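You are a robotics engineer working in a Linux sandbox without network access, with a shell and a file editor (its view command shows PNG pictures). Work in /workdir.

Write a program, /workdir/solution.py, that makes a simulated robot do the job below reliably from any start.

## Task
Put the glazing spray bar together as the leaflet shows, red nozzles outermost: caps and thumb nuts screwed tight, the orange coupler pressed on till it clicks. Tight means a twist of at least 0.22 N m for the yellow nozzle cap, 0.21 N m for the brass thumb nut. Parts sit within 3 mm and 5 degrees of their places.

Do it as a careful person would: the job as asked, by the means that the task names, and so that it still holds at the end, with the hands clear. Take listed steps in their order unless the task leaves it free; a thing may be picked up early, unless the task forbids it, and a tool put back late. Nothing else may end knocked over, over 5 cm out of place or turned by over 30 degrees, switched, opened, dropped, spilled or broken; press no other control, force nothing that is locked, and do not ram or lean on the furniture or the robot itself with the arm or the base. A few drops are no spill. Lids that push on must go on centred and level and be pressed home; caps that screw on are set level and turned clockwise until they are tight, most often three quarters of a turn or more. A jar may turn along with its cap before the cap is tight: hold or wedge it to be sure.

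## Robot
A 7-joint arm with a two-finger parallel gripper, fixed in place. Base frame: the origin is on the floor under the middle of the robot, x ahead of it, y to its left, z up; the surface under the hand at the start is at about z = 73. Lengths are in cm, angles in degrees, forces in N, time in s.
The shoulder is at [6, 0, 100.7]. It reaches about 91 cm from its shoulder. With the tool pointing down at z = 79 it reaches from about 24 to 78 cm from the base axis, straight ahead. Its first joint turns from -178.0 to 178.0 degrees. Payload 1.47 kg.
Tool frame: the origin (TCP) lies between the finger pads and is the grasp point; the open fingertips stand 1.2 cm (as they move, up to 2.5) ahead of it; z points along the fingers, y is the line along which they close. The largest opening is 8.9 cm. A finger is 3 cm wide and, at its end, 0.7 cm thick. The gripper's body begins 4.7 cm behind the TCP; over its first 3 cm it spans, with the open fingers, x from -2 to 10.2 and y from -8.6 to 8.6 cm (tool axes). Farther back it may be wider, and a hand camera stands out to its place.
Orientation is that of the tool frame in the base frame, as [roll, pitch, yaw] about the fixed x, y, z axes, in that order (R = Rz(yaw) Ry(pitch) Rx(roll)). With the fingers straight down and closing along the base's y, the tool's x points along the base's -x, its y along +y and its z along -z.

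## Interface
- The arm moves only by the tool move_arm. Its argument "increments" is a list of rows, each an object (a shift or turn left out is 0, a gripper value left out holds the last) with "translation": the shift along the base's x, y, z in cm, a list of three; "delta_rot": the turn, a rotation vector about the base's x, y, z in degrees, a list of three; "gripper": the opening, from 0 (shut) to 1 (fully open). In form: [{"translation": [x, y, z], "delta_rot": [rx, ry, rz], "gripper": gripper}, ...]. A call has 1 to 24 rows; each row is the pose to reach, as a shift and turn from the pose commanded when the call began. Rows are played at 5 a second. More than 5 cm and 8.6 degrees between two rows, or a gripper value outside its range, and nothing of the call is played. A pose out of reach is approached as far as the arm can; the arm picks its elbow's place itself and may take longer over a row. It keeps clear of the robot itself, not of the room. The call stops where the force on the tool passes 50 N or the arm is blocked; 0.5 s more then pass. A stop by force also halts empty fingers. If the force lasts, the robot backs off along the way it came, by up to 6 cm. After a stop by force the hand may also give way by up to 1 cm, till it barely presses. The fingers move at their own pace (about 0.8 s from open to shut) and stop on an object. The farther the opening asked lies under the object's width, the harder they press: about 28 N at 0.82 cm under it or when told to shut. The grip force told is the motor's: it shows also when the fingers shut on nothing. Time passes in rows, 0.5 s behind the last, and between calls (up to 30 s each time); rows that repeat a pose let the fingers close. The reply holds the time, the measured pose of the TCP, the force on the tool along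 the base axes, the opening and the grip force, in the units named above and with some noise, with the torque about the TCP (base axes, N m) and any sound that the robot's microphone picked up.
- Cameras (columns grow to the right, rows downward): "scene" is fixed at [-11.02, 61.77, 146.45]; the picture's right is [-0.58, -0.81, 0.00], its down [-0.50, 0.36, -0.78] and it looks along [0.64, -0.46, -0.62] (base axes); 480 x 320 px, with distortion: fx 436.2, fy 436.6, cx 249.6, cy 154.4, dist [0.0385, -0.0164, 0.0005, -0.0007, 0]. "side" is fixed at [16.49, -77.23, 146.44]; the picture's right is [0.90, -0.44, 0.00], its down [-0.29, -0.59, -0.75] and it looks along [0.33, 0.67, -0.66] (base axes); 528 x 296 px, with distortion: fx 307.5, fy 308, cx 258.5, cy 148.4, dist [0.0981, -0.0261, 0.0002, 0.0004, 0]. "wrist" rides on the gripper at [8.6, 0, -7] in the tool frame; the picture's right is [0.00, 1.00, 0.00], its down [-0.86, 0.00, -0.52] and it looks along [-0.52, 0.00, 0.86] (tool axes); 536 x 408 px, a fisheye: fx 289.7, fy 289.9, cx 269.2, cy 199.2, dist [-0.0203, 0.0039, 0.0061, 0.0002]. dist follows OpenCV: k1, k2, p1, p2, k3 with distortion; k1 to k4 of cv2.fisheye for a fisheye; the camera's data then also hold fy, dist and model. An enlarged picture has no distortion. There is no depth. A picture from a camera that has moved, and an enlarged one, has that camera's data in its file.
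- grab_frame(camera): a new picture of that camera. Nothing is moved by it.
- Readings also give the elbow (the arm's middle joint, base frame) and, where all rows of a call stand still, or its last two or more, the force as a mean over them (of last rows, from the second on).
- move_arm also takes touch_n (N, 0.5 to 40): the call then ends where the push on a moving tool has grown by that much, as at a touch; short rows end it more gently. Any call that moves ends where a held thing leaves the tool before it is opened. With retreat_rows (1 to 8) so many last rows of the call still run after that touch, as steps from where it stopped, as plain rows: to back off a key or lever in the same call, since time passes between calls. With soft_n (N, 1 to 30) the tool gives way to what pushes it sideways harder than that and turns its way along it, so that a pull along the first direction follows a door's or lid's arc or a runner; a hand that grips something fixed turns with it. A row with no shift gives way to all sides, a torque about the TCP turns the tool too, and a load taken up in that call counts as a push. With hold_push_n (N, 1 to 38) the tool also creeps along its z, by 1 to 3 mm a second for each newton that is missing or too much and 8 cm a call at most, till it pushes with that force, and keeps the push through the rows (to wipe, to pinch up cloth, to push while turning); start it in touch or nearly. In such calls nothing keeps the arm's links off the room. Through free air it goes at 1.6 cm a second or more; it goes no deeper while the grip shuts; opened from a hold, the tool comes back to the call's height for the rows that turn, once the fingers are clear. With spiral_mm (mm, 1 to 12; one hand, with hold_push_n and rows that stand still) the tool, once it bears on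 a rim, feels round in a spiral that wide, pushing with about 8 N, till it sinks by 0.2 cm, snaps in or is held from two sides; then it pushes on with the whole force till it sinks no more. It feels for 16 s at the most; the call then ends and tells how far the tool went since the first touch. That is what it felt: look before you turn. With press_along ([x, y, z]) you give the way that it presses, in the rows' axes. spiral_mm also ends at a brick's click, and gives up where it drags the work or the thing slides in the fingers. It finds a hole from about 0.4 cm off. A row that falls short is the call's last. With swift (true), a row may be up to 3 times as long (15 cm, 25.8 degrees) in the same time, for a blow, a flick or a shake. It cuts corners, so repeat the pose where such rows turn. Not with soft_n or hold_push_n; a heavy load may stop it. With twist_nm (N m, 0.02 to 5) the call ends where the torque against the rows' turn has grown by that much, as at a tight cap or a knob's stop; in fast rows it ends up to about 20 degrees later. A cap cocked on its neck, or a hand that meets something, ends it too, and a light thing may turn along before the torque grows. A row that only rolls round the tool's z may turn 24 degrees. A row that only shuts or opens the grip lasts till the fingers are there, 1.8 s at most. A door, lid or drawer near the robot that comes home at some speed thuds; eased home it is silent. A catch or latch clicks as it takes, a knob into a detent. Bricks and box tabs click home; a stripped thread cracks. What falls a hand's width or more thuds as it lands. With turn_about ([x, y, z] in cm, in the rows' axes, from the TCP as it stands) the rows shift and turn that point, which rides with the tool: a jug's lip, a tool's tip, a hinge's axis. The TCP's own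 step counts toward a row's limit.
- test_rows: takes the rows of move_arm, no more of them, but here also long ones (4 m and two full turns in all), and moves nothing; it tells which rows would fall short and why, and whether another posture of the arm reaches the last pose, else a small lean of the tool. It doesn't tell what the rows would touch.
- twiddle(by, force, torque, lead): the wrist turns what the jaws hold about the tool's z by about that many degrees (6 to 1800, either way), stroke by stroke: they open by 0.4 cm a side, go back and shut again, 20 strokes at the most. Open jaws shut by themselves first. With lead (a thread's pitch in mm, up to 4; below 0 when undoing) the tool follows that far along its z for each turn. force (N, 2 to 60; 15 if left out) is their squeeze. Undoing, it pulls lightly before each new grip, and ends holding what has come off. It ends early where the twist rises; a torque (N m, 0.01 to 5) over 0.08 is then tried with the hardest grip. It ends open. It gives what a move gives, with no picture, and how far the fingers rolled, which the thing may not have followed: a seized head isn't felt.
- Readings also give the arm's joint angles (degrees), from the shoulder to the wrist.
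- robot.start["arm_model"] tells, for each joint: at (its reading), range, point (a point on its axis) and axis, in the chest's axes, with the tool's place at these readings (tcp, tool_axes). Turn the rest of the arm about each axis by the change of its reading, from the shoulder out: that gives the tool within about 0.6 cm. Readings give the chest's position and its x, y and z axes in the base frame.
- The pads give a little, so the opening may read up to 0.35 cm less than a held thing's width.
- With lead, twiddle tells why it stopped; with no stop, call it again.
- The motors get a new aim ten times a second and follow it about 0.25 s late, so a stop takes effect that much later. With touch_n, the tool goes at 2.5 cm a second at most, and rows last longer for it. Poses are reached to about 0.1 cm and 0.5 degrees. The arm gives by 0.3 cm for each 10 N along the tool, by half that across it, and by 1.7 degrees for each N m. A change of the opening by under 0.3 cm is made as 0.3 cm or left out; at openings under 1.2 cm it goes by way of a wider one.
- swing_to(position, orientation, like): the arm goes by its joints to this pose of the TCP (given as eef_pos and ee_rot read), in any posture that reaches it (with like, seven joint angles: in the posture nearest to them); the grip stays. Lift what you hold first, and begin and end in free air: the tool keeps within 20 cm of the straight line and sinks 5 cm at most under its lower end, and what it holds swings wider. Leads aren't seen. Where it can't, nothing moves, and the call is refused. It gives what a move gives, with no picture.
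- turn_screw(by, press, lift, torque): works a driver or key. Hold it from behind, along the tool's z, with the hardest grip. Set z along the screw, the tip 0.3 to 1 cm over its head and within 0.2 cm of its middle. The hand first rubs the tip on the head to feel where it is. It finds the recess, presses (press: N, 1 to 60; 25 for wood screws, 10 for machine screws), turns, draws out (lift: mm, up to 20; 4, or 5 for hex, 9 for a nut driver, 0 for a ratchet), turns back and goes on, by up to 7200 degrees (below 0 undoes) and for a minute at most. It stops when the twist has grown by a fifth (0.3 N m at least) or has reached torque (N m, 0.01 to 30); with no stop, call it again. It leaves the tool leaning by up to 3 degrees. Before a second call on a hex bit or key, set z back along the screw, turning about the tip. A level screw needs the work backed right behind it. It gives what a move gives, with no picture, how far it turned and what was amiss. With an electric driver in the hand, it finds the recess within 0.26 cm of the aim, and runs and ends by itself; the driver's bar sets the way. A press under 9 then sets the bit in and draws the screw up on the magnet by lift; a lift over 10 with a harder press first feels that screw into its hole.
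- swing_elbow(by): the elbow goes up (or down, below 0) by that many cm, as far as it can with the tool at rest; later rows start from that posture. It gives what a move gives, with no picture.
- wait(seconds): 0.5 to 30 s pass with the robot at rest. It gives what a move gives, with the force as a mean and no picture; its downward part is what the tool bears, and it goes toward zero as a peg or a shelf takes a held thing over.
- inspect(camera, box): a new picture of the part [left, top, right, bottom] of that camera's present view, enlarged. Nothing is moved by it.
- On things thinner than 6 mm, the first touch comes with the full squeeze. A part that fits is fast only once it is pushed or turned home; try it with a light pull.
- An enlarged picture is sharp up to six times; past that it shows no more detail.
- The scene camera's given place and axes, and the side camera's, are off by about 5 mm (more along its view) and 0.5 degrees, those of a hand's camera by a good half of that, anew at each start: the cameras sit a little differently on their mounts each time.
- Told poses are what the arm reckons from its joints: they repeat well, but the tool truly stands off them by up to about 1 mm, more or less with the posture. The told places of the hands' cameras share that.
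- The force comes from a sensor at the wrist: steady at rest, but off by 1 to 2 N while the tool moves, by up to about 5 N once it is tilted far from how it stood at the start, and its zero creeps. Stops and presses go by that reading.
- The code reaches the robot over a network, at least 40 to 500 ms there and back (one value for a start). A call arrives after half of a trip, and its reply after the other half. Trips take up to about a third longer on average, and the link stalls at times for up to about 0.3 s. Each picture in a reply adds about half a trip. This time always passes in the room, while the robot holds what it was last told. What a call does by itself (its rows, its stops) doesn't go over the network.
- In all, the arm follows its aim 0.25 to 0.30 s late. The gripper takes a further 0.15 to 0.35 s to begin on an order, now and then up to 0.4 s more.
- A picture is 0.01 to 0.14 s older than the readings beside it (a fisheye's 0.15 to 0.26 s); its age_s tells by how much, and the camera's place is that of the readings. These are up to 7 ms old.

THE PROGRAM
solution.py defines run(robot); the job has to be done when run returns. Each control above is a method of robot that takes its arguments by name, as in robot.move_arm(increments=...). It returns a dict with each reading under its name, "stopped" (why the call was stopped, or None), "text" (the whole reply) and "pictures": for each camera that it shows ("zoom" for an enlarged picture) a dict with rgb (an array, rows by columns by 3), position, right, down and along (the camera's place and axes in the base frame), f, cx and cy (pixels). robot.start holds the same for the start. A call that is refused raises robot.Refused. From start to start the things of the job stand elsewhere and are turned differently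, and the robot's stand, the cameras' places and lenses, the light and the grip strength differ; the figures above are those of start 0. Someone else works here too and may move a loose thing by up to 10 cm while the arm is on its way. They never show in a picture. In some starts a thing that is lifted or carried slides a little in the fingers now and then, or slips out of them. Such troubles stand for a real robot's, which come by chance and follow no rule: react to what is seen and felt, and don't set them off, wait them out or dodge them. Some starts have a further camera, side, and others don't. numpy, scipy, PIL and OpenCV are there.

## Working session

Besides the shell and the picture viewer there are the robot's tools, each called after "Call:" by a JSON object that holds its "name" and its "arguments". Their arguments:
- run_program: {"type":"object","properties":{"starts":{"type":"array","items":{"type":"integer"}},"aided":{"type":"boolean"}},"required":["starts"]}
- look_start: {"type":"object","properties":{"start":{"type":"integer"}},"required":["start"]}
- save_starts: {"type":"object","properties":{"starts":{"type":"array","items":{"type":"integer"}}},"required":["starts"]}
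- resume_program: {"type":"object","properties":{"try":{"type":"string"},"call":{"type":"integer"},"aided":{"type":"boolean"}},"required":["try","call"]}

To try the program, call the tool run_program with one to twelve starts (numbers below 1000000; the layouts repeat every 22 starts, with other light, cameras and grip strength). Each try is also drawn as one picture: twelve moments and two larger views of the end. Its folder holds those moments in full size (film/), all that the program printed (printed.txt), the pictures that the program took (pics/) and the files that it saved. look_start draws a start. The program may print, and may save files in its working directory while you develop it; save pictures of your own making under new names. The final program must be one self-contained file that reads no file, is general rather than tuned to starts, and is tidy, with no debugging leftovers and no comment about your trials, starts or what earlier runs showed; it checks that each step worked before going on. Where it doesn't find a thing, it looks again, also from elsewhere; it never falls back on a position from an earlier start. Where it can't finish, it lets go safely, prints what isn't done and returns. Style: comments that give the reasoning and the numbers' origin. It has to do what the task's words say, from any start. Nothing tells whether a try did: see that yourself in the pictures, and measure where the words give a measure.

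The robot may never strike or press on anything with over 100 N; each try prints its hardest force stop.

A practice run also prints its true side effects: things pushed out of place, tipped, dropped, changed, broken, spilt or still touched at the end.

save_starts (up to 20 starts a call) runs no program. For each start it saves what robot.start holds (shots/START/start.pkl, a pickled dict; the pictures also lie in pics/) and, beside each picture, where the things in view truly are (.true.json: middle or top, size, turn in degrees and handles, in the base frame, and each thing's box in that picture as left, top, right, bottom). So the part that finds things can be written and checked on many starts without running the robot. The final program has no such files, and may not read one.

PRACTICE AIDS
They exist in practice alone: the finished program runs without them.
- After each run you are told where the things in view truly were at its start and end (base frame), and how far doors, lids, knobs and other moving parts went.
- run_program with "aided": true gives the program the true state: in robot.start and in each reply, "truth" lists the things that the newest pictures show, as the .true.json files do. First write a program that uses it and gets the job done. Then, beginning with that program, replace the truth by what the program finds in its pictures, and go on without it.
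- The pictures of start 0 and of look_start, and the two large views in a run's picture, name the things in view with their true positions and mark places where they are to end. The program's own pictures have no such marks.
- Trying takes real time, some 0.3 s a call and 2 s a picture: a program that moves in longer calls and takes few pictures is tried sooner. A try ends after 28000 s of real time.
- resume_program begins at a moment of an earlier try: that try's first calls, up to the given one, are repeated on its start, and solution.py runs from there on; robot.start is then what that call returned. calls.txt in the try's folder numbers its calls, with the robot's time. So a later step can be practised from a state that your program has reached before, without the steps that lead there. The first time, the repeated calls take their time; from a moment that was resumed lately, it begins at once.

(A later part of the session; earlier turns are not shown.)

```bash
cd /workdir && cat src/s3_view.py src/s5_kin.py src/s6_room.py
```

```text
# ---------------------------------------------------------------- pictures

def sample(image, uv, nearest=False):
    """The image's values at pixel places uv (any leading shape); zero outside."""
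    points = uv.reshape(-1, 2).astype(np.float32)
    count = len(points)
    grid = np.pad(points, ((0, -count % 1024), (0, 0))).reshape(-1, 1024, 2)
    out = cv2.remap(image, grid, None, cv2.INTER_NEAREST if nearest else cv2.INTER_LINEAR)
    return out.reshape((-1,) + image.shape[2:])[:count].reshape(uv.shape[:-1] + image.shape[2:])


class View:
    """One picture with its camera, whose pose is the told one unless a better is given."""

    def __init__(self, picture, camera=None):
        self.rgb = np.asarray(picture["rgb"])
        self.size = np.array(self.rgb.shape[1::-1])
        axes = np.array([picture["right"], picture["down"], picture["along"]], float).T
        left, _, right = np.linalg.svd(axes)
        self.camera = camera or Pose(picture["position"], left @ right)
        self.f = np.array([picture["f"], picture.get("fy", picture["f"])], float)
        self.centre = np.array([picture["cx"], picture["cy"]], float)
        self.dist = np.array(picture.get("dist", np.zeros(5)), float)
        self.fisheye = picture.get("model") == "fisheye"

    def shrunk(self, factor):
        """The same picture, smaller, for a coarse search."""
        small = copy(self)
        small.__dict__.pop("smooth", None)
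        small.__dict__.pop("edge_field", None)
        small.rgb = cv2.resize(self.rgb, None, fx=factor, fy=factor, interpolation=cv2.INTER_AREA)
        small.size = np.array(small.rgb.shape[1::-1])
        small.f, small.centre = self.f * factor, (self.centre + 0.5) * factor - 0.5
        return small

    def bend(self, r):
        """Radial distortion factor; the tangential terms are worth under 0.3 px."""
        k = self.dist if self.fisheye else self.dist[[0, 1, 4]]
        return 1.0 + sum(c * r ** (2 * i + 2) for i, c in enumerate(k))

    def project(self, points):
        v = self.camera.inner(points)
        off = np.maximum(np.hypot(v[..., 0], v[..., 1]), 1e-9)
        if self.fisheye:
            r = np.minimum(np.arctan2(off, v[..., 2]), 1.5)
        else:
            r = np.minimum(off / np.maximum(v[..., 2], 1e-6), 1.5 if self.dist.any() else 50.0)
        return v[..., :2] * (r * self.bend(r) / off)[..., None] * self.f + self.centre

    def ray(self, uv):
        v = (np.asarray(uv, float) - self.centre) / self.f
        bent = r = max(np.linalg.norm(v), 1e-9)
        for _ in range(6):
            r = bent / self.bend(r)
        angle = r if self.fisheye else np.arctan(r)
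        return self.camera.R @ np.append(v / bent * np.sin(angle), np.cos(angle))

    def on_level(self, uv, z):
        d = self.ray(uv)
        return self.camera.p + d * (z - self.camera.p[2]) / min(d[2], -1e-3)

    def holds(self, uv, margin=0.0):
        return ((uv >= margin) & (uv <= self.size - 1 - margin)).all(-1)

    def scale(self, point):
        """Pixels per cm at this point."""
        return self.f[0] / np.linalg.norm(point - self.camera.p)

    @cached_property
    def smooth(self):
        """The colours with the grain blurred; the offset keeps ratios tame in the dark."""
        return cv2.GaussianBlur(self.rgb.astype(np.float32), (0, 0), 1.1) + 20.0

    @cached_property
    def edge_field(self):
        """Each pixel's edge direction as a doubled angle, its length 0 to 1 by contrast."""
        soft = cv2.GaussianBlur(np.log(self.smooth), (0, 0), 1.3)
        gx, gy = cv2.Sobel(soft, -1, 1, 0) / 8, cv2.Sobel(soft, -1, 0, 1) / 8
        field = np.dstack([(gx * gx - gy * gy).sum(2), (2 * gx * gy).sum(2)])
        return field / (np.linalg.norm(field, axis=2, keepdims=True) + FAINT_EDGE ** 2)


# ---------------------------------------------------------------- fitting a shape to edges

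# A step of about 8 % in brightness, spread by the blur, has this slope in log colour per
# pixel. It is some three times what the grain gives.
FAINT_EDGE = 0.02


def visible_edges(view, shape, pose, screens):
    """The shape's edge points that the camera can see, in its own frame, with their tangents."""
    eye = pose.inner(view.camera.p)
    points, tangents = shape.edges(eye)
    world = pose.outer(points)
    seen = view.holds(view.project(world), 4) & ~shape.hides(points, eye)
    for other, where in screens:
        seen &= ~other.hides(where.inner(world), where.inner(view.camera.p))
    return points[seen], tangents[seen]


def drawn(view, pose, points, tangents):
    uv = view.project(pose.outer(points))
    step = view.project(pose.outer(points + 0.01 * tangents)) - uv
    step /= np.linalg.norm(step, axis=1, keepdims=True) + 1e-12
    return uv, np.c_[step[:, 1], -step[:, 0]]


def nearest_edges(view, uv, normals, reach):
    """How far along each normal the best edge lies, and its strength."""
    steps = np.arange(-reach - 1.0, reach + 1.01, 0.5)
    line = uv[:, None] + normals[:, None] * steps[None, :, None]
    side = 1.5 * normals[:, None, ::-1] * [1, -1]
    tones = sum(sample(view.smooth, line + k * side) for k in (-1, 0, 1))
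    tones /= tones.mean(1, keepdims=True) + 1.0
    slope = np.linalg.norm(tones[:, 2:] - tones[:, :-2], axis=2) * view.holds(line[:, 1:-1], 2)
    peak = (slope[:, 1:-1] >= slope[:, :-2]) & (slope[:, 1:-1] > slope[:, 2:])
    merit = peak * np.sqrt(slope[:, 1:-1]) * np.exp(-0.5 * (steps[2:-2] / (0.7 * reach)) ** 2)
    row, best = np.arange(len(uv)), merit.argmax(1) + 1
    a, b, c = slope[row, best - 1], slope[row, best], slope[row, best + 1]
    offset = steps[best + 1] + 0.25 * (a - c) / np.minimum(a - 2 * b + c, -1e-9)
    found = merit.max(1) > 0
    return np.where(found, offset, reach), b * found


def slide(view, shape, pose, reach, screens=(), keep=UP):
    """Shift the pose square to keep, by up to reach cm in the picture, onto the best edges."""
    points, tangents = visible_edges(view, shape, pose, screens)
    if len(points) < 12:
        return pose, 0.0
    thin = slice(None, None, len(points) // 130 + 1)
    uv, n = drawn(view, pose, points[thin], tangents[thin])
    doubled = np.c_[n[:, 0] ** 2 - n[:, 1] ** 2, 2 * n[:, 0] * n[:, 1]].astype(np.float32)
    middle = pose.outer(points.mean(0))
    span = np.arange(0.0, reach * view.scale(middle) + 1.0, 2.5)
    span = np.r_[-span[:0:-1], span]
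    shifts = np.stack(np.meshgrid(span, span), -1).reshape(-1, 2)
    merit = np.einsum("spk,pk->s", sample(view.edge_field, uv + shifts[:, None], True), doubled)
    d = view.ray(view.project(middle) + shifts[merit.argmax()])
    moved = view.camera.p + d * ((middle - view.camera.p) @ keep) / (d @ keep)
    return pose.shifted(moved - middle), merit.max() / len(uv)


def refine(view, shape, pose, spread, prior=None, axes=None, screens=(), reaches=(7, 5, 3, 2, 2)):
    """Least-squares fit of the pose to the picture's edges.

    spread tells how far the pose may be from prior: three shifts (cm) and three turns
    (degrees) along axes. Returns the pose and the share of its edges that the picture confirms.
    """
    prior = prior or pose
    axes = np.eye(3) if axes is None else axes
    firmness = 1.0 / np.maximum(np.array(spread, float), 1e-4) ** 2
    for reach in reaches:
        points, tangents = visible_edges(view, shape, pose, screens)
        if len(points) < 12:
            return pose, 0.0
        uv, normals = drawn(view, pose, points, tangents)
        offset, strength = nearest_edges(view, uv, normals, reach)
        goal = uv + normals * offset[:, None]
        trust = strength ** 2 / (strength ** 2 + FAINT_EDGE ** 2)
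        for _ in range(3):
            world = pose.outer(points)
            uv = view.project(world)
            miss = ((goal - uv) * normals).sum(1)
            moves = [np.broadcast_to(a, world.shape) for a in axes.T]
            moves += [np.radians(np.cross(a, world - pose.p)) for a in axes.T]
            J = np.stack([((view.project(world + 1e-3 * m) - uv) * normals).sum(1) * 1e3
                          for m in moves], 1)
            # Neighbouring points err alike, so the outline counts as 16 readings of 0.3 px.
            weight = trust / (1 + (miss / (0.3 * reach)) ** 2) ** 2 * 16 / len(uv) / 0.3 ** 2
            gone = np.r_[(pose.p - prior.p) @ axes, turn_vector(pose.R @ prior.R.T) @ axes]
            step = np.linalg.solve(J.T @ (J * weight[:, None]) + np.diag(firmness),
                                   J.T @ (weight * miss) - firmness * gone)
            pose = Pose(pose.p + axes @ step[:3], turn(axes @ step[3:]) @ pose.R)
    return pose, float(np.mean(trust * np.exp(-0.5 * (miss / 1.2) ** 2)))


def fit(view, shape, guess, reach, rise=0.15, tilt=0.5, screens=()):
    """Find the shape within reach cm of the guess, its height and tilt about as guessed."""
    pose, _ = slide(view, shape, guess, reach, screens)
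    return refine(view, shape, pose, [2, 2, rise, tilt, tilt, 0], screens=screens)


# ---------------------------------------------------------------- the arm's geometry

class Kinematics:
    """The arm as robot.start["arm_model"] gives it."""

    def __init__(self, start):
        model = start["arm_model"]
        chest = Pose(start["chest position"], np.array(start["chest axes"], float).T)
        self.at = np.array(model["at"], float)
        self.limits = np.array(model["range"], float)
        self.points = chest.outer(model["point"])
        self.axes = np.array([chest.R @ unit(np.array(a, float)) for a in model["axis"]])
        self.tool = chest * Pose(model["tcp"], Rotation.from_matrix(
            np.array(model["tool_axes"], float).T).as_matrix())
        self.shoulder = self.points[1]
        self.stretch = (np.linalg.norm(self.points[3] - self.shoulder)
                        + np.linalg.norm(self.points[5] - self.points[3]))

    def forward(self, joints):
        """The tool's pose, and each joint's point and axis."""
        moved, points, axes = Pose(np.zeros(3)), [], []
        for point, axis, by in zip(self.points, self.axes, joints - self.at):
            points.append(moved.outer(point))
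            axes.append(moved.R @ axis)
            R = turn(axis * by)
            moved = moved * Pose(point - R @ point, R)
        return moved * self.tool, np.array(points), np.array(axes)

    def bearing(self, point):
        return heading(point - self.shoulder)

    def roll(self, pose):
        """The camera's heading from straight outward. Joint 7 ends near +-175 of this."""
        return wrap(heading(swing(pose.axis, -UP) @ pose.R[:, 0]) - self.bearing(pose.p))

    def solve(self, pose, spare=10.0):
        """Joints for this pose with the elbow straight up, or None.

        Holding joint 3 at zero keeps the elbow high over the table, and makes the arm's
        small errors repeat. spare (degrees) is left at each joint's end for later steps.
        """
        free = [0, 1, 3, 4, 5, 6]
        joints = np.array([self.bearing(pose.p), 20.0, 0.0, 100.0, 0.0, 60.0, -self.roll(pose)])
        for _ in range(25):
            tool, points, axes = self.forward(joints)
            miss = np.r_[pose.p - tool.p, 20 * np.radians(turn_vector(pose.R @ tool.R.T))]
            if np.linalg.norm(miss) < 0.03:
                inside = np.minimum(joints - self.limits[:, 0], self.limits[:, 1] - joints)
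                bent = np.linalg.norm(points[5] - self.shoulder) < self.stretch - 0.6
                fine = inside[6] > spare and inside.min() > 4 and abs(joints[4]) < 110
                return joints if fine and bent else None
            J = np.c_[np.cross(axes, tool.p - points), 20 * axes][free].T
            step = np.degrees(np.linalg.solve(J.T @ J + 0.5 * np.eye(6), J.T @ miss))
            joints[free] += step * min(1.0, 25.0 / np.abs(step).max())
        return None


# ---------------------------------------------------------------- keeping clear

def fingertip(opening):
    """How far the fingertips stand ahead of the TCP; measured by touching a table."""
    return float(np.interp(opening, [0, 1.2, 2, 3.5, 5, 7, 8.9],
                           [2.40, 2.48, 2.49, 2.44, 2.24, 1.82, 1.18]))


def lattice(x, y, z, pitch):
    spans = [np.linspace(a, b, int(np.ceil((b - a) / pitch - 0.01)) + 1) for a, b in (x, y, z)]
    return np.stack(np.meshgrid(*spans), -1).reshape(-1, 3)


# The hand as points in the tool frame, from the robot's description and from pictures of it.
# A finger's points count from the middle of its tip's inner edge.
FINGER = np.vstack([lattice((-1.5, 1.5), (0, 0.7), (-1.3, 0), 0.75),
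                    lattice((-1.5, 1.5), (0, 1.35), (-4.5, -1.4), 0.8),
                    lattice((-0.9, 0.9), (0.5, 3.2), (-6.2, -4.6), 1.8),
                    lattice((-0.9, 0.9), (1.0, 5.1), (-10, -6.3), 2.0)])
PALM = np.vstack([lattice((-2.8, 2.8), (-5, 5), (-8.7, -4.7), 2.0),
                  lattice((-5.5, 3.7), (-5, 5), (-16, -8.7), 2.5),
                  lattice((7.3, 10.6), (-1.5, 1.5), (-10.5, -4.7), 1.7),
                  lattice((4.5, 9), (-1.3, 1.3), (-13.5, -10.5), 3.0)])
ARM_RADIUS = 6.0
FULL_OPENING = 8.9


def finger_points(opening):
    finger = FINGER + [0.0, opening / 2, fingertip(opening)]
    return [finger, finger * [1, -1, 1]]


def hand_points(opening):
    return np.vstack(finger_points(opening) + [PALM])


def slab(frame, middle, half, rounding=0.0):
    """A solid as one row: a box in this frame, grown sideways by the radius rounding."""
    return np.r_[frame.outer(middle), frame.R.ravel(), half, rounding]


def post(frame, x, y, radius, top, foot=0.0):
    return slab(frame, [x, y, (foot + top) / 2], [0, 0, (top - foot) / 2], radius)


def corners(solid):
    """Points that span a solid."""
    box = lattice(*((-half, half) for half in solid[12:15]), 8.0)
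    rim = np.array([solid[15] * level(angle) for angle in range(0, 360, 30)])
    return Pose(solid[:3], solid[3:12].reshape(3, 3)).outer((box[:, None] + rim).reshape(-1, 3))


def distances(points, solids):
    """Each point's distance from the nearest solid; below zero inside one."""
    if not len(solids):
        return np.full(len(points), 99.0)
    S = np.array(solids)
    q = np.abs((points[None] - S[:, None, :3]) @ S[:, 3:12].reshape(-1, 3, 3)) - S[:, None, 12:15]

    def corner(a, b):
        return np.hypot(np.maximum(a, 0), np.maximum(b, 0)) + np.minimum(np.maximum(a, b), 0)

    return corner(corner(q[..., 0], q[..., 1]) - S[:, 15:], q[..., 2]).min(0)


# The leaflet is an A3 sheet that leans back; the tray holds small parts in eight holes.
LEAFLET_HALF, LEAFLET_DEPTH, LEAFLET_TOP = 21.0, 14.6, 26.2
LEAFLET_OUTLINE = lattice((0, 1), (-1, 1), (0, 1), 0.5) * [LEAFLET_DEPTH, LEAFLET_HALF, 0]
LEAFLET_OUTLINE = np.vstack([LEAFLET_OUTLINE * [1.25, 1, 1],
                             LEAFLET_OUTLINE + LEAFLET_OUTLINE[:, :1] * UP * LEAFLET_TOP / LEAFLET_DEPTH])
TRAY_TOP = 2.4


def tray_solids(frame):
    return [slab(frame, [0, 0, TRAY_TOP / 2], [9.5, 5.5, TRAY_TOP / 2])]


def plate_solids(frame, foot, top):
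    """The diamond that is both the bar's flange and the cover's plate."""
    middle, half = [0, 0, (foot + top) / 2], (top - foot) / 2
    return [slab(frame, middle, [0, length, half], width)
            for length, width in ((STUD_SPAN, 1.15), (3.4, 1.85), (1.4, 2.4), (0, 2.7))]


def bar_solids(frame):
    """The bar's frame lies under the housing, with x towards the ports."""
    return ([slab(frame, [14.3, 0, 2.15], [16.8, 1.8, 2.15]), post(frame, 0, 0, 2.4, HOUSING_TOP)]
            + [slab(frame, [x, 0, 0.4], [1.2, 5.4, 0.4]) for x in (-0.5, 29.2)]
            + plate_solids(frame, 5.3, HOUSING_TOP)
            + [post(frame, x, 0, 1.17, PORT_TOP) for x in PORTS_ALONG]
            + [post(frame, 0, y, 0.4, STUD_TOP, 5.3) for y in (-STUD_SPAN, STUD_SPAN)])


class Part:
    """A part, where it is believed to be: from afar at first, and exactly once it is examined."""

    def __init__(self, kind, pose, examined=True):
        self.kind, self.pose, self.examined = kind, pose, examined

    @property
    def middle(self):
        return self.pose.at(self.kind.height / 2)

    def solids(self):
        if self.kind is COVER:
            return plate_solids(self.pose, 0, 0.5) + [post(self.pose, 0, 0, COVER.radius, COVER.height)]
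        if self.examined:
            return [post(self.pose, 0, 0, self.kind.radius, self.kind.height)]
        # From afar its place is good to 0.4 cm, and it may be lying on its side.
        return [post(self.pose, 0, 0, max(self.kind.radius, self.kind.height / 2) + 0.4, self.kind.height)]


class Room:
    """What stands where. The frames of table, leaflet, tray and bar lie in the table's top."""

    def __init__(self, shoulder):
        self.shoulder = shoulder
        self.table = self.table_half = self.tone = self.leaflet = self.tray = self.bar = None
        self.loose, self.seats = [], leaflet_steps()

    @property
    def z(self):
        return self.table.p[2]

    @property
    def fitted(self):
        return [Part(seat.kind, self.bar * seat.home) for seat in self.seats if seat.done and self.bar]

    def on_table(self, points, margin=0.0):
        return (np.abs(self.table.inner(points)[..., :2]) < self.table_half - margin).all(-1)

    def tall_solids(self):
        """The walls that may stand behind and beside the table, and the leaflet on its stand."""
        x, y = self.table_half
        solids = [slab(self.table, [x + 1, 0, 0], [5, 200, 200]),
                  slab(self.table, [0, y + 13, 0], [200, 5, 200]),
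                  slab(self.table, [0, -y - 13, 0], [200, 5, 200])]
        if self.leaflet:
            slope = np.degrees(np.arctan2(LEAFLET_DEPTH, LEAFLET_TOP))
            sheet = self.leaflet * Pose(np.zeros(3), turn([0, slope, 0]))
            length = np.hypot(LEAFLET_DEPTH, LEAFLET_TOP)
            solids.append(slab(sheet, [9.5, 0, length / 2], [10, LEAFLET_HALF + 0.7, length / 2 + 1]))
        return solids

    def low_solids(self):
        return (tray_solids(self.tray) if self.tray else []) + (bar_solids(self.bar) if self.bar else [])

    def support(self, place):
        """How high over the table the tray or the bar is at this place."""
        heights = np.arange(0.05, 8.0, 0.1)
        inside = distances(np.c_[np.tile(place[:2], (len(heights), 1)), self.z + heights], self.low_solids()) < 0
        return heights[inside].max() + 0.05 if inside.any() else 0.0

    def solids(self, but=()):
        """Everything but the table's top and the given parts. The robot's own column is one."""
        solids = self.tall_solids() + self.low_solids()
        solids.append(post(Pose(self.shoulder), 0, 0, 8.0, 8.0, -40.0))
        return solids + [s for part in self.loose + self.fitted if part not in but for s in part.solids()]
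```

```bash
cd /workdir && cat src/s6b_survey.py src/s6c_examine.py src/s7_arm.py
```

```text
# ---------------------------------------------------------------- finding things from above

# Colours are told in the plane of log(red/green) and log(blue/green), counted from the table's
# own colour, which cancels the light's and the camera's cast. Each has a range of directions
# (degrees) and of distances; mixing with the table at a rim changes only the distance.
COLOURS = {"table": (-180, 180, 0.0, 0.17), "grey": (-5, 55, 0.2, 0.7), "red": (-16, 11, 0.85, 9),
           "orange": (-44, -18, 0.75, 9), "yellow": (-85, -44, 0.4, 9),
           "green": (-178, -115, 0.25, 9), "blue": (65, 140, 0.3, 9)}


def log_colours(view):
    return np.log(cv2.GaussianBlur(view.rgb.astype(np.float32), (0, 0), 0.8) + 6.0)


def table_tone(views):
    """The log colour of the green table, which is the largest green thing in any wide picture."""
    greens = []
    for view in views:
        hue, saturation, value = cv2.split(cv2.cvtColor(view.rgb, cv2.COLOR_RGB2HSV))
        greens.append(log_colours(view)[(hue > 48) & (hue < 92) & (saturation > 35) & (value > 35)])
    greens = np.vstack(greens)
    return np.median(greens, 0) if len(greens) > 200 else np.zeros(3, np.float32)


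def colour_masks(view, tone):
    d = log_colours(view) - tone
    red, blue = d[..., 0] - d[..., 1], d[..., 2] - d[..., 1]
    direction, distance = np.degrees(np.arctan2(blue, red)), np.hypot(red, blue)
    lit = d.max(2) > -1.1
    masks = {name: lit & (direction >= a) & (direction <= b) & (distance >= near) & (distance < far)
             for name, (a, b, near, far) in COLOURS.items()}
    # Brass that mirrors the lamp is burnt out to a pale yellow.
    glare = (view.rgb[..., 1] > 190) & (blue < 0.02) & (red > 0.2) & (red < 0.75)
    masks["yellow"] |= glare
    masks["grey"] &= ~glare
    return masks


def find_table(views, z, robot_at):
    """The table as a frame in its middle, x pointing away from the robot, and its half sizes."""
    cell = 0.8
    span = np.arange(-130.0, 130.0, cell)
    grid = np.dstack(np.meshgrid(span, span) + (np.full((len(span),) * 2, z),))
    green = np.zeros(grid.shape[:2], np.uint8)
    for view in views:
        mask = colour_masks(view, table_tone([view]))["table"]
        green |= sample(mask.astype(np.uint8), view.project(grid), True)
    green = cv2.morphologyEx(green, cv2.MORPH_OPEN, np.ones((7, 7), np.uint8))
    # The bar and the leaflet can cut the green in two; gaps of up to 17 cm are bridged.
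    green = cv2.morphologyEx(green, cv2.MORPH_CLOSE, cv2.getStructuringElement(cv2.MORPH_ELLIPSE, (21, 21)),
                             borderType=cv2.BORDER_CONSTANT, borderValue=0)
    count, labels, stats, _ = cv2.connectedComponentsWithStats(green)
    if count < 2:
        return None, None
    cells = cv2.findNonZero((labels == 1 + stats[1:, 4].argmax()).astype(np.uint8))
    middle, sides, angle = cv2.minAreaRect(cells)
    middle = np.append(span[0] + cell * np.array(middle), z)
    yaw = angle + (0 if sides[0] < sides[1] else 90)
    yaw += 0 if level(yaw) @ (middle - robot_at) > 0 else 180
    return flat(middle, yaw), cell * np.array(sorted(sides)) / 2


def covered(view, clouds, margin):
    """The pixels that these convex clouds of points cover, and margin pixels round them."""
    mask = np.zeros(view.size[::-1], np.uint8)
    for points in clouds:
        cv2.fillConvexPoly(mask, cv2.convexHull(view.project(points).round().astype(np.int32)), 1)
    return cv2.dilate(mask, np.ones((2 * margin + 1,) * 2, np.uint8)) > 0


class Chart:
    """Level slices through the air over the table. Each cell holds the share of the pictures
    that show each colour there; only on a thing's own surface do they all agree.

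    sights are pairs of a view and the tool's pose. Fingers, palm (the picture's lowest
    seventh) and leaflet are left out, and the grey of the known solids.
    """

    CELL = 0.35
    LEVELS = 0.5 + 0.95 * np.arange(11)

    def __init__(self, room, sights, known=(), leaflet=None):
        self.room = room
        x, y = (np.arange(-half, half, self.CELL) for half in room.table_half)
        self.grid = room.table.outer(np.dstack(np.meshgrid(x, y) + (np.zeros((len(y), len(x))),)))
        votes = np.zeros((len(self.LEVELS), len(y), len(x), len(COLOURS) + 1), np.float32)
        for view, tool in sights:
            masks = colour_masks(view, room.tone)
            masks["grey"] &= ~covered(view, [corners(solid) for solid in known], 4)
            counts = ~covered(view, [tool.outer(finger) for finger in finger_points(FULL_OPENING)], 8)
            counts[int(0.85 * len(counts)):] = False
            if leaflet:
                counts &= ~covered(view, [leaflet.outer(LEAFLET_OUTLINE)], 0)
            layers = (np.dstack([*masks.values(), counts]) & counts[..., None]).astype(np.uint8)
            for slice_votes, height in zip(votes, self.LEVELS):
                points = self.grid + height * UP
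                # Pictures from straight above count most: they are sharpest and hide least.
                way = points - view.camera.p
                weight = (way[..., 2] ** 2 / (way ** 2).sum(2)) ** 3
                slice_votes += sample(layers, view.project(points), True) * weight[..., None]
        self.shares = {name: votes[..., i] / (votes[..., -1] + 0.01) for i, name in enumerate(COLOURS)}
        self.things = (votes[..., -1] - votes[..., 0]) / (votes[..., -1] + 0.01)

    def slice_at(self, height):
        return int(np.abs(self.LEVELS - height).argmin())

    def match(self, layer, template, size, yaws):
        """The frame in which the template fits best, and by how much its inside beats its
        surroundings. template(points) gives (height, inside, surroundings) for each slice."""
        span = np.arange(-int(size / self.CELL), int(size / self.CELL) + 1) * self.CELL
        points = np.dstack(np.meshgrid(span, span) + (np.zeros((len(span),) * 2),))
        slices = [(layer[self.slice_at(height)], (inside / inside.sum() - around / around.sum()).astype(np.float32))
                  for height, inside, around in template(points)]
        best = (-1.0, None)
        for yaw in yaws:
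            spin = cv2.getRotationMatrix2D((len(span) // 2,) * 2, -yaw, 1.0)
            merit = sum(cv2.filter2D(image, -1, cv2.warpAffine(kernel, spin, kernel.shape),
                                     borderType=cv2.BORDER_CONSTANT) for image, kernel in slices)
            if merit.max() / len(slices) > best[0]:
                place = self.grid[np.unravel_index(merit.argmax(), merit.shape)]
                best = merit.max() / len(slices), flat(place, self.room.table.yaw + yaw)
        return best

    def match_solids(self, layer, solids, heights, size, yaws):
        def template(points):
            for height in heights:
                tops = distances((points + (height - 0.2) * UP).reshape(-1, 3), solids) < 0
                inside = tops.reshape(points.shape[:2])
                away = cv2.distanceTransform((~inside).astype(np.uint8), cv2.DIST_L2, 3) * self.CELL
                yield height, inside, (away > 0.3) & (away < 1.8)

        return self.match(layer, template, size, yaws)

    def leaflet(self):
        """Only the sheet's lower edge and the ends of it are sharp on the chart."""
        def template(points):
            x, y = points[..., 0], np.abs(points[..., 1])
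            inside = (x > 0) & (x < 4) & (y < LEAFLET_HALF)
            yield 0.5, inside, (np.abs(x) < 3) & (y < LEAFLET_HALF + 5) & ~inside

        return self.match(self.shares["grey"], template, 27, np.arange(-70, 71, 2))

    def bar(self):
        middle = Pose([-14.0, 0, 0])
        merit, frame = self.match_solids(self.things, bar_solids(middle), (4.3, HOUSING_TOP), 20,
                                         np.arange(0, 360, 2))
        return merit, frame * middle

    def tray(self):
        return self.match_solids(self.shares["grey"], tray_solids(Pose(np.zeros(3))), (TRAY_TOP,), 14,
                                 np.arange(0, 180, 3))

    def cover(self):
        return self.match_solids(self.shares["grey"], plate_solids(Pose(np.zeros(3)), 0, 0.5), (0.5,), 10,
                                 np.arange(0, 180, 4))

    def spots(self):
        """(merit, kind, place) of each patch that may be a loose part, the plainest first."""
        room, found = self.room, []
        for kind in (FILTER, STRAINER, RED, GREEN, CAP, COUPLER):
            inner, outer = (gaussian_filter(self.shares[kind.colour], (0, width, width))
                            for width in np.array([0.6, 1.8]) * kind.radius / self.CELL)
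            # The rims of other things look grey too, so grey has to stand out more.
            merit = inner - 2 * outer if kind is FILTER else inner - outer
            for i, row, column in np.argwhere((merit == maximum_filter(merit, (1, 5, 5))) & (merit > 0.12)):
                place = self.grid[row, column] + self.LEVELS[i] * UP
                borne = self.LEVELS[i] < room.support(place) + 3.5
                if borne and room.on_table(place, 2.5):
                    found.append((merit[i, row, column], kind, place))
        kept = []
        for merit, kind, place in sorted(found, key=lambda spot: -spot[0]):
            # A patch also shows, fainter, aslant over and under the part.
            if all(across(place, other) > 2.0 + (kind is sort and merit < 0.8 * more) * abs(place[2] - other[2])
                   for more, sort, other in kept):
                kept.append((merit, kind, place))
        return kept


# ---------------------------------------------------------------- a close look at one part

def colour_share(view, masks, kind, pose):
    """How much of the part's widest band has the part's colour in the picture."""
    band = circle(0.85 * kind.radius, kind.band[1] - 0.15)[0]
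    if kind is COVER:
        band = segment([0, -5, 0.5], [0, 5, 0.5])[0]
    return sample(masks[kind.colour].astype(np.uint8), view.project(pose.outer(band)), True).mean()


def lies(kind, pose, grounds):
    """The ways in which a part of this kind may lie with its middle over the same spot."""
    middle = pose.at(kind.height / 2)
    for ground in grounds:
        for tilt in kind.rests:
            for yaw in range(0, 360, 360 if tilt in (0, 180) else 15):
                axes = turn(UP * yaw) @ turn([0, tilt, 0])
                foot = middle - axes[:, 2] * kind.height / 2
                yield Pose([foot[0], foot[1], ground + kind.foot_height(tilt)], axes)


def examine(view, part, room):
    """What the part is and how it lies: (merit, kind, pose). A right fit earns 0.55 to 0.9."""
    masks = colour_masks(view, room.tone)
    kinds = (CAP, NUT) if part.kind.colour == "yellow" else (part.kind,)
    support = room.support(part.middle)
    small = view.shrunk(min(1.0, 20.0 / view.scale(part.middle)))

    def settle(kind, guess, picture, reaches):
        free = 0.6 if support else 0.15
        lying = 8 if 5 < guess.tilt < 175 or kind is COVER else 0
        pose, merit = refine(picture, kind.shape, guess, [2, 2, free, 4, 4, lying], reaches=reaches)
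        return merit * min(1.0, 0.3 + 1.5 * colour_share(view, masks, kind, pose)), kind, pose

    def best(guesses, keep):
        slid = sorted(((*slide(small, kind.shape, guess, 1.7), kind) for kind, guess in guesses),
                      key=lambda found: -found[1])
        coarse = sorted((settle(kind, pose, small, (5, 3, 2)) for pose, _, kind in slid[:3 * keep]),
                        key=lambda found: -found[0])
        return max((settle(kind, pose, view, (7, 5, 3, 2, 2)) for _, kind, pose in coarse[:keep]),
                   key=lambda found: found[0])

    expected = best([(kind, part.pose) for kind in kinds], 2)
    if expected[0] > 0.72 or part.kind is COVER:
        return expected
    guesses = [(kind, pose) for kind in kinds for pose in lies(kind, part.pose, {room.z, room.z + support})]
    if support and part.kind in (STRAINER, RED, GREEN):
        # It may hang in a hole, by its head or flange.
        guesses.append((part.kind, Pose([*part.middle[:2], room.z + support - part.kind.band[0]])))
    other = best(guesses, 5)
    return other if other[0] > expected[0] + 0.03 else expected


# ---------------------------------------------------------------- driving the arm

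class Setback(Exception):
    """A step didn't go as it should. The caller looks again and has another go."""


class NoWay(Setback):
    """The arm can't get to a pose, and hasn't moved into trouble."""


class Arm:
    """The robot's calls, with the newest readings kept at hand."""

    def __init__(self, robot, room, kinematics):
        self.robot, self.room, self.kinematics = robot, room, kinematics
        self.held = self.hold = self.held_width = None
        self.read(robot.start)
        self.lens = robot.start["pictures"]["wrist"]
        self.mount = self.pose.inverse() * View(self.lens).camera

    def read(self, reply):
        self.pose = Pose(reply["eef_pos"], Rotation.from_euler("xyz", reply["ee_rot"], degrees=True).as_matrix())
        self.joints = np.array(reply["joint angles"], float)
        self.opening = reply["grip_width"]
        self.force = np.array(reply["force"], float)
        self.torque = np.array(reply["wrist_torque"], float)
        self.stopped, self.text = reply.get("stopped"), reply.get("text", "")
        self.still = False
        # The pads give by up to 0.35 cm; fingers that are closer than that have lost the part.
        if self.held and self.opening < self.held_width - 0.5:
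            name, self.held = self.held.kind.name, None
            raise Setback(f"the {name} slipped out of the fingers")

    def rest(self):
        """The arm creeps on for a moment after a move, and pictures lag the readings."""
        if not self.still:
            self.read(self.robot.wait(seconds=0.5))
            self.still = True

    def frame(self):
        self.rest()
        picture = self.robot.grab_frame(camera="wrist")["pictures"]["wrist"]
        return View(picture, self.pose * self.mount)

    def zoom(self, point, radius):
        """An enlarged picture that takes in this radius round the point."""
        self.rest()
        wide = View(self.lens, self.pose * self.mount)
        half = int(np.clip(radius * wide.scale(point), 42, 200))
        middle = np.clip(wide.project(point).round(), half, wide.size - half).astype(int)
        box = np.r_[middle - half, middle + half].tolist()
        return View(self.robot.inspect(camera="wrist", box=box)["pictures"]["zoom"], wide.camera)

    def rows(self, rows, **guards):
        self.read(self.robot.move_arm(increments=rows, **guards))

    def line(self, goal, step=2.0, **guards):
        """Straight to the goal; tells whether it got there without a stop."""
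        shift, spin = goal.p - self.pose.p, turn_vector(goal.R @ self.pose.R.T)
        count = int(min(24, max(np.linalg.norm(shift) / step, np.linalg.norm(spin) / 6) + 1))
        self.rows([{"translation": (shift * share).tolist(), "delta_rot": (spin * share).tolist()}
                   for share in np.arange(1, count + 1) / count], **guards)
        return not self.stopped

    def grip(self, opening):
        self.rows([{"gripper": float(np.clip(opening / FULL_OPENING, 0, 1))}] * 2)

    def outline(self, opening):
        """Points of the hand and of what it holds, in the tool frame."""
        points = hand_points(opening)
        if self.held:
            kind = self.held.kind
            length = STUD_SPAN + 1.2 if kind is COVER else kind.radius
            box = lattice((-kind.radius, kind.radius), (-length, length), (0, kind.height), 1.3)
            points = np.vstack([points, self.hold.outer(box)])
        return points

    def links_gap(self, joints):
        """How far wrist and forearm keep from the table and from tall things."""
        tool, joint_at, _ = self.kinematics.forward(joints)
        links = np.vstack([np.linspace(tool.at(-19), joint_at[5], 3), np.linspace(joint_at[5], joint_at[3], 6)])
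        return min(distances(links, self.room.tall_solids()).min(), links[:, 2].min() - self.room.z) - ARM_RADIUS

    def gap(self, joints, outline, solids):
        """How far the arm in this posture keeps from the solids and from the table."""
        hand = self.kinematics.forward(joints)[0].outer(outline)
        return min(distances(hand, solids).min(), hand[:, 2].min() - self.room.z, self.links_gap(joints))

    def stations(self, pose):
        """Waypoints that lead from this pose up over the bar, and in from the leaflet."""
        bearing, reach = self.kinematics.bearing(pose.p), across(pose.p, self.kinematics.shoulder)
        straight = hand_axes(bearing + self.kinematics.roll(pose))
        for height, draw_in, axes in ((18, 0, pose.R), (22, 0, pose.R), (19, 9, pose.R),
                                      (22, 18, straight), (36, 14, straight)):
            place = self.kinematics.shoulder + level(bearing) * max(reach - draw_in, min(reach, 34))
            place[2] = self.room.z + height
            # A part that slips on the way has to land on the table.
            if not self.held or not draw_in or self.room.on_table(place, 4):
                yield Pose(place, axes)

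    def route(self, goal, joints):
        """The shortest chain of waypoints whose joint moves keep clear."""
        solids, outline = self.room.solids(), self.outline(self.opening)
        nodes = [(self.pose, self.joints), (goal, joints)]
        for pose in (*self.stations(self.pose), *self.stations(goal)):
            posture = self.kinematics.solve(pose, 3)
            if posture is not None:
                nodes.append((pose, posture))
        postures = np.array([node[1] for node in nodes])
        gaps = [self.gap(posture, outline, solids) for posture in postures[:2]] + [9] * len(nodes)
        # cm that the hand's far points go for a degree of each joint
        travel = (np.abs(postures[:, None] - postures) * [1.0, 1.0, 0.6, 0.8, 0.4, 0.5, 0.2]).max(2)
        cost, checked = travel + 8.0, set()
        while True:
            before = shortest_path(cost, return_predecessors=True, indices=0)[1]
            if before[1] < 0:
                return None
            stops = [1]
            while stops[0]:
                stops.insert(0, before[stops[0]])
            for a, b in zip(stops, stops[1:]):
                if (a, b) not in checked:
                    checked.add((a, b))
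                    need = min(1.8, gaps[a] - 0.3, gaps[b] - 0.3)
                    way = np.linspace(postures[a], postures[b], int(travel[a, b] / 2) + 3)[1:]
                    if any(self.gap(posture, outline, solids) < need for posture in way):
                        cost[a, b] = 0
                        break
            else:
                return [nodes[i] for i in stops[1:]]

    def travel(self, goal, leeway=0.0):
        """Through free air to the goal, where the arm has to keep this gap."""
        joints = self.kinematics.solve(goal, 3)
        fine = joints is not None and self.gap(joints, self.outline(self.opening), self.room.solids()) > leeway
        route = fine and self.route(goal, joints)
        if not route:
            raise NoWay("no free way for the arm")
        for pose, posture in route:
            angles = Rotation.from_matrix(pose.R).as_euler("xyz", degrees=True)
            try:
                self.read(self.robot.swing_to(position=pose.p.tolist(), orientation=angles.tolist(),
                                              like=posture.tolist()))
            except self.robot.Refused:
                raise NoWay("the arm refused a move") from None
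            if np.linalg.norm(self.pose.p - pose.p) > 1.0:
                raise Setback("the arm was stopped on its way")
```

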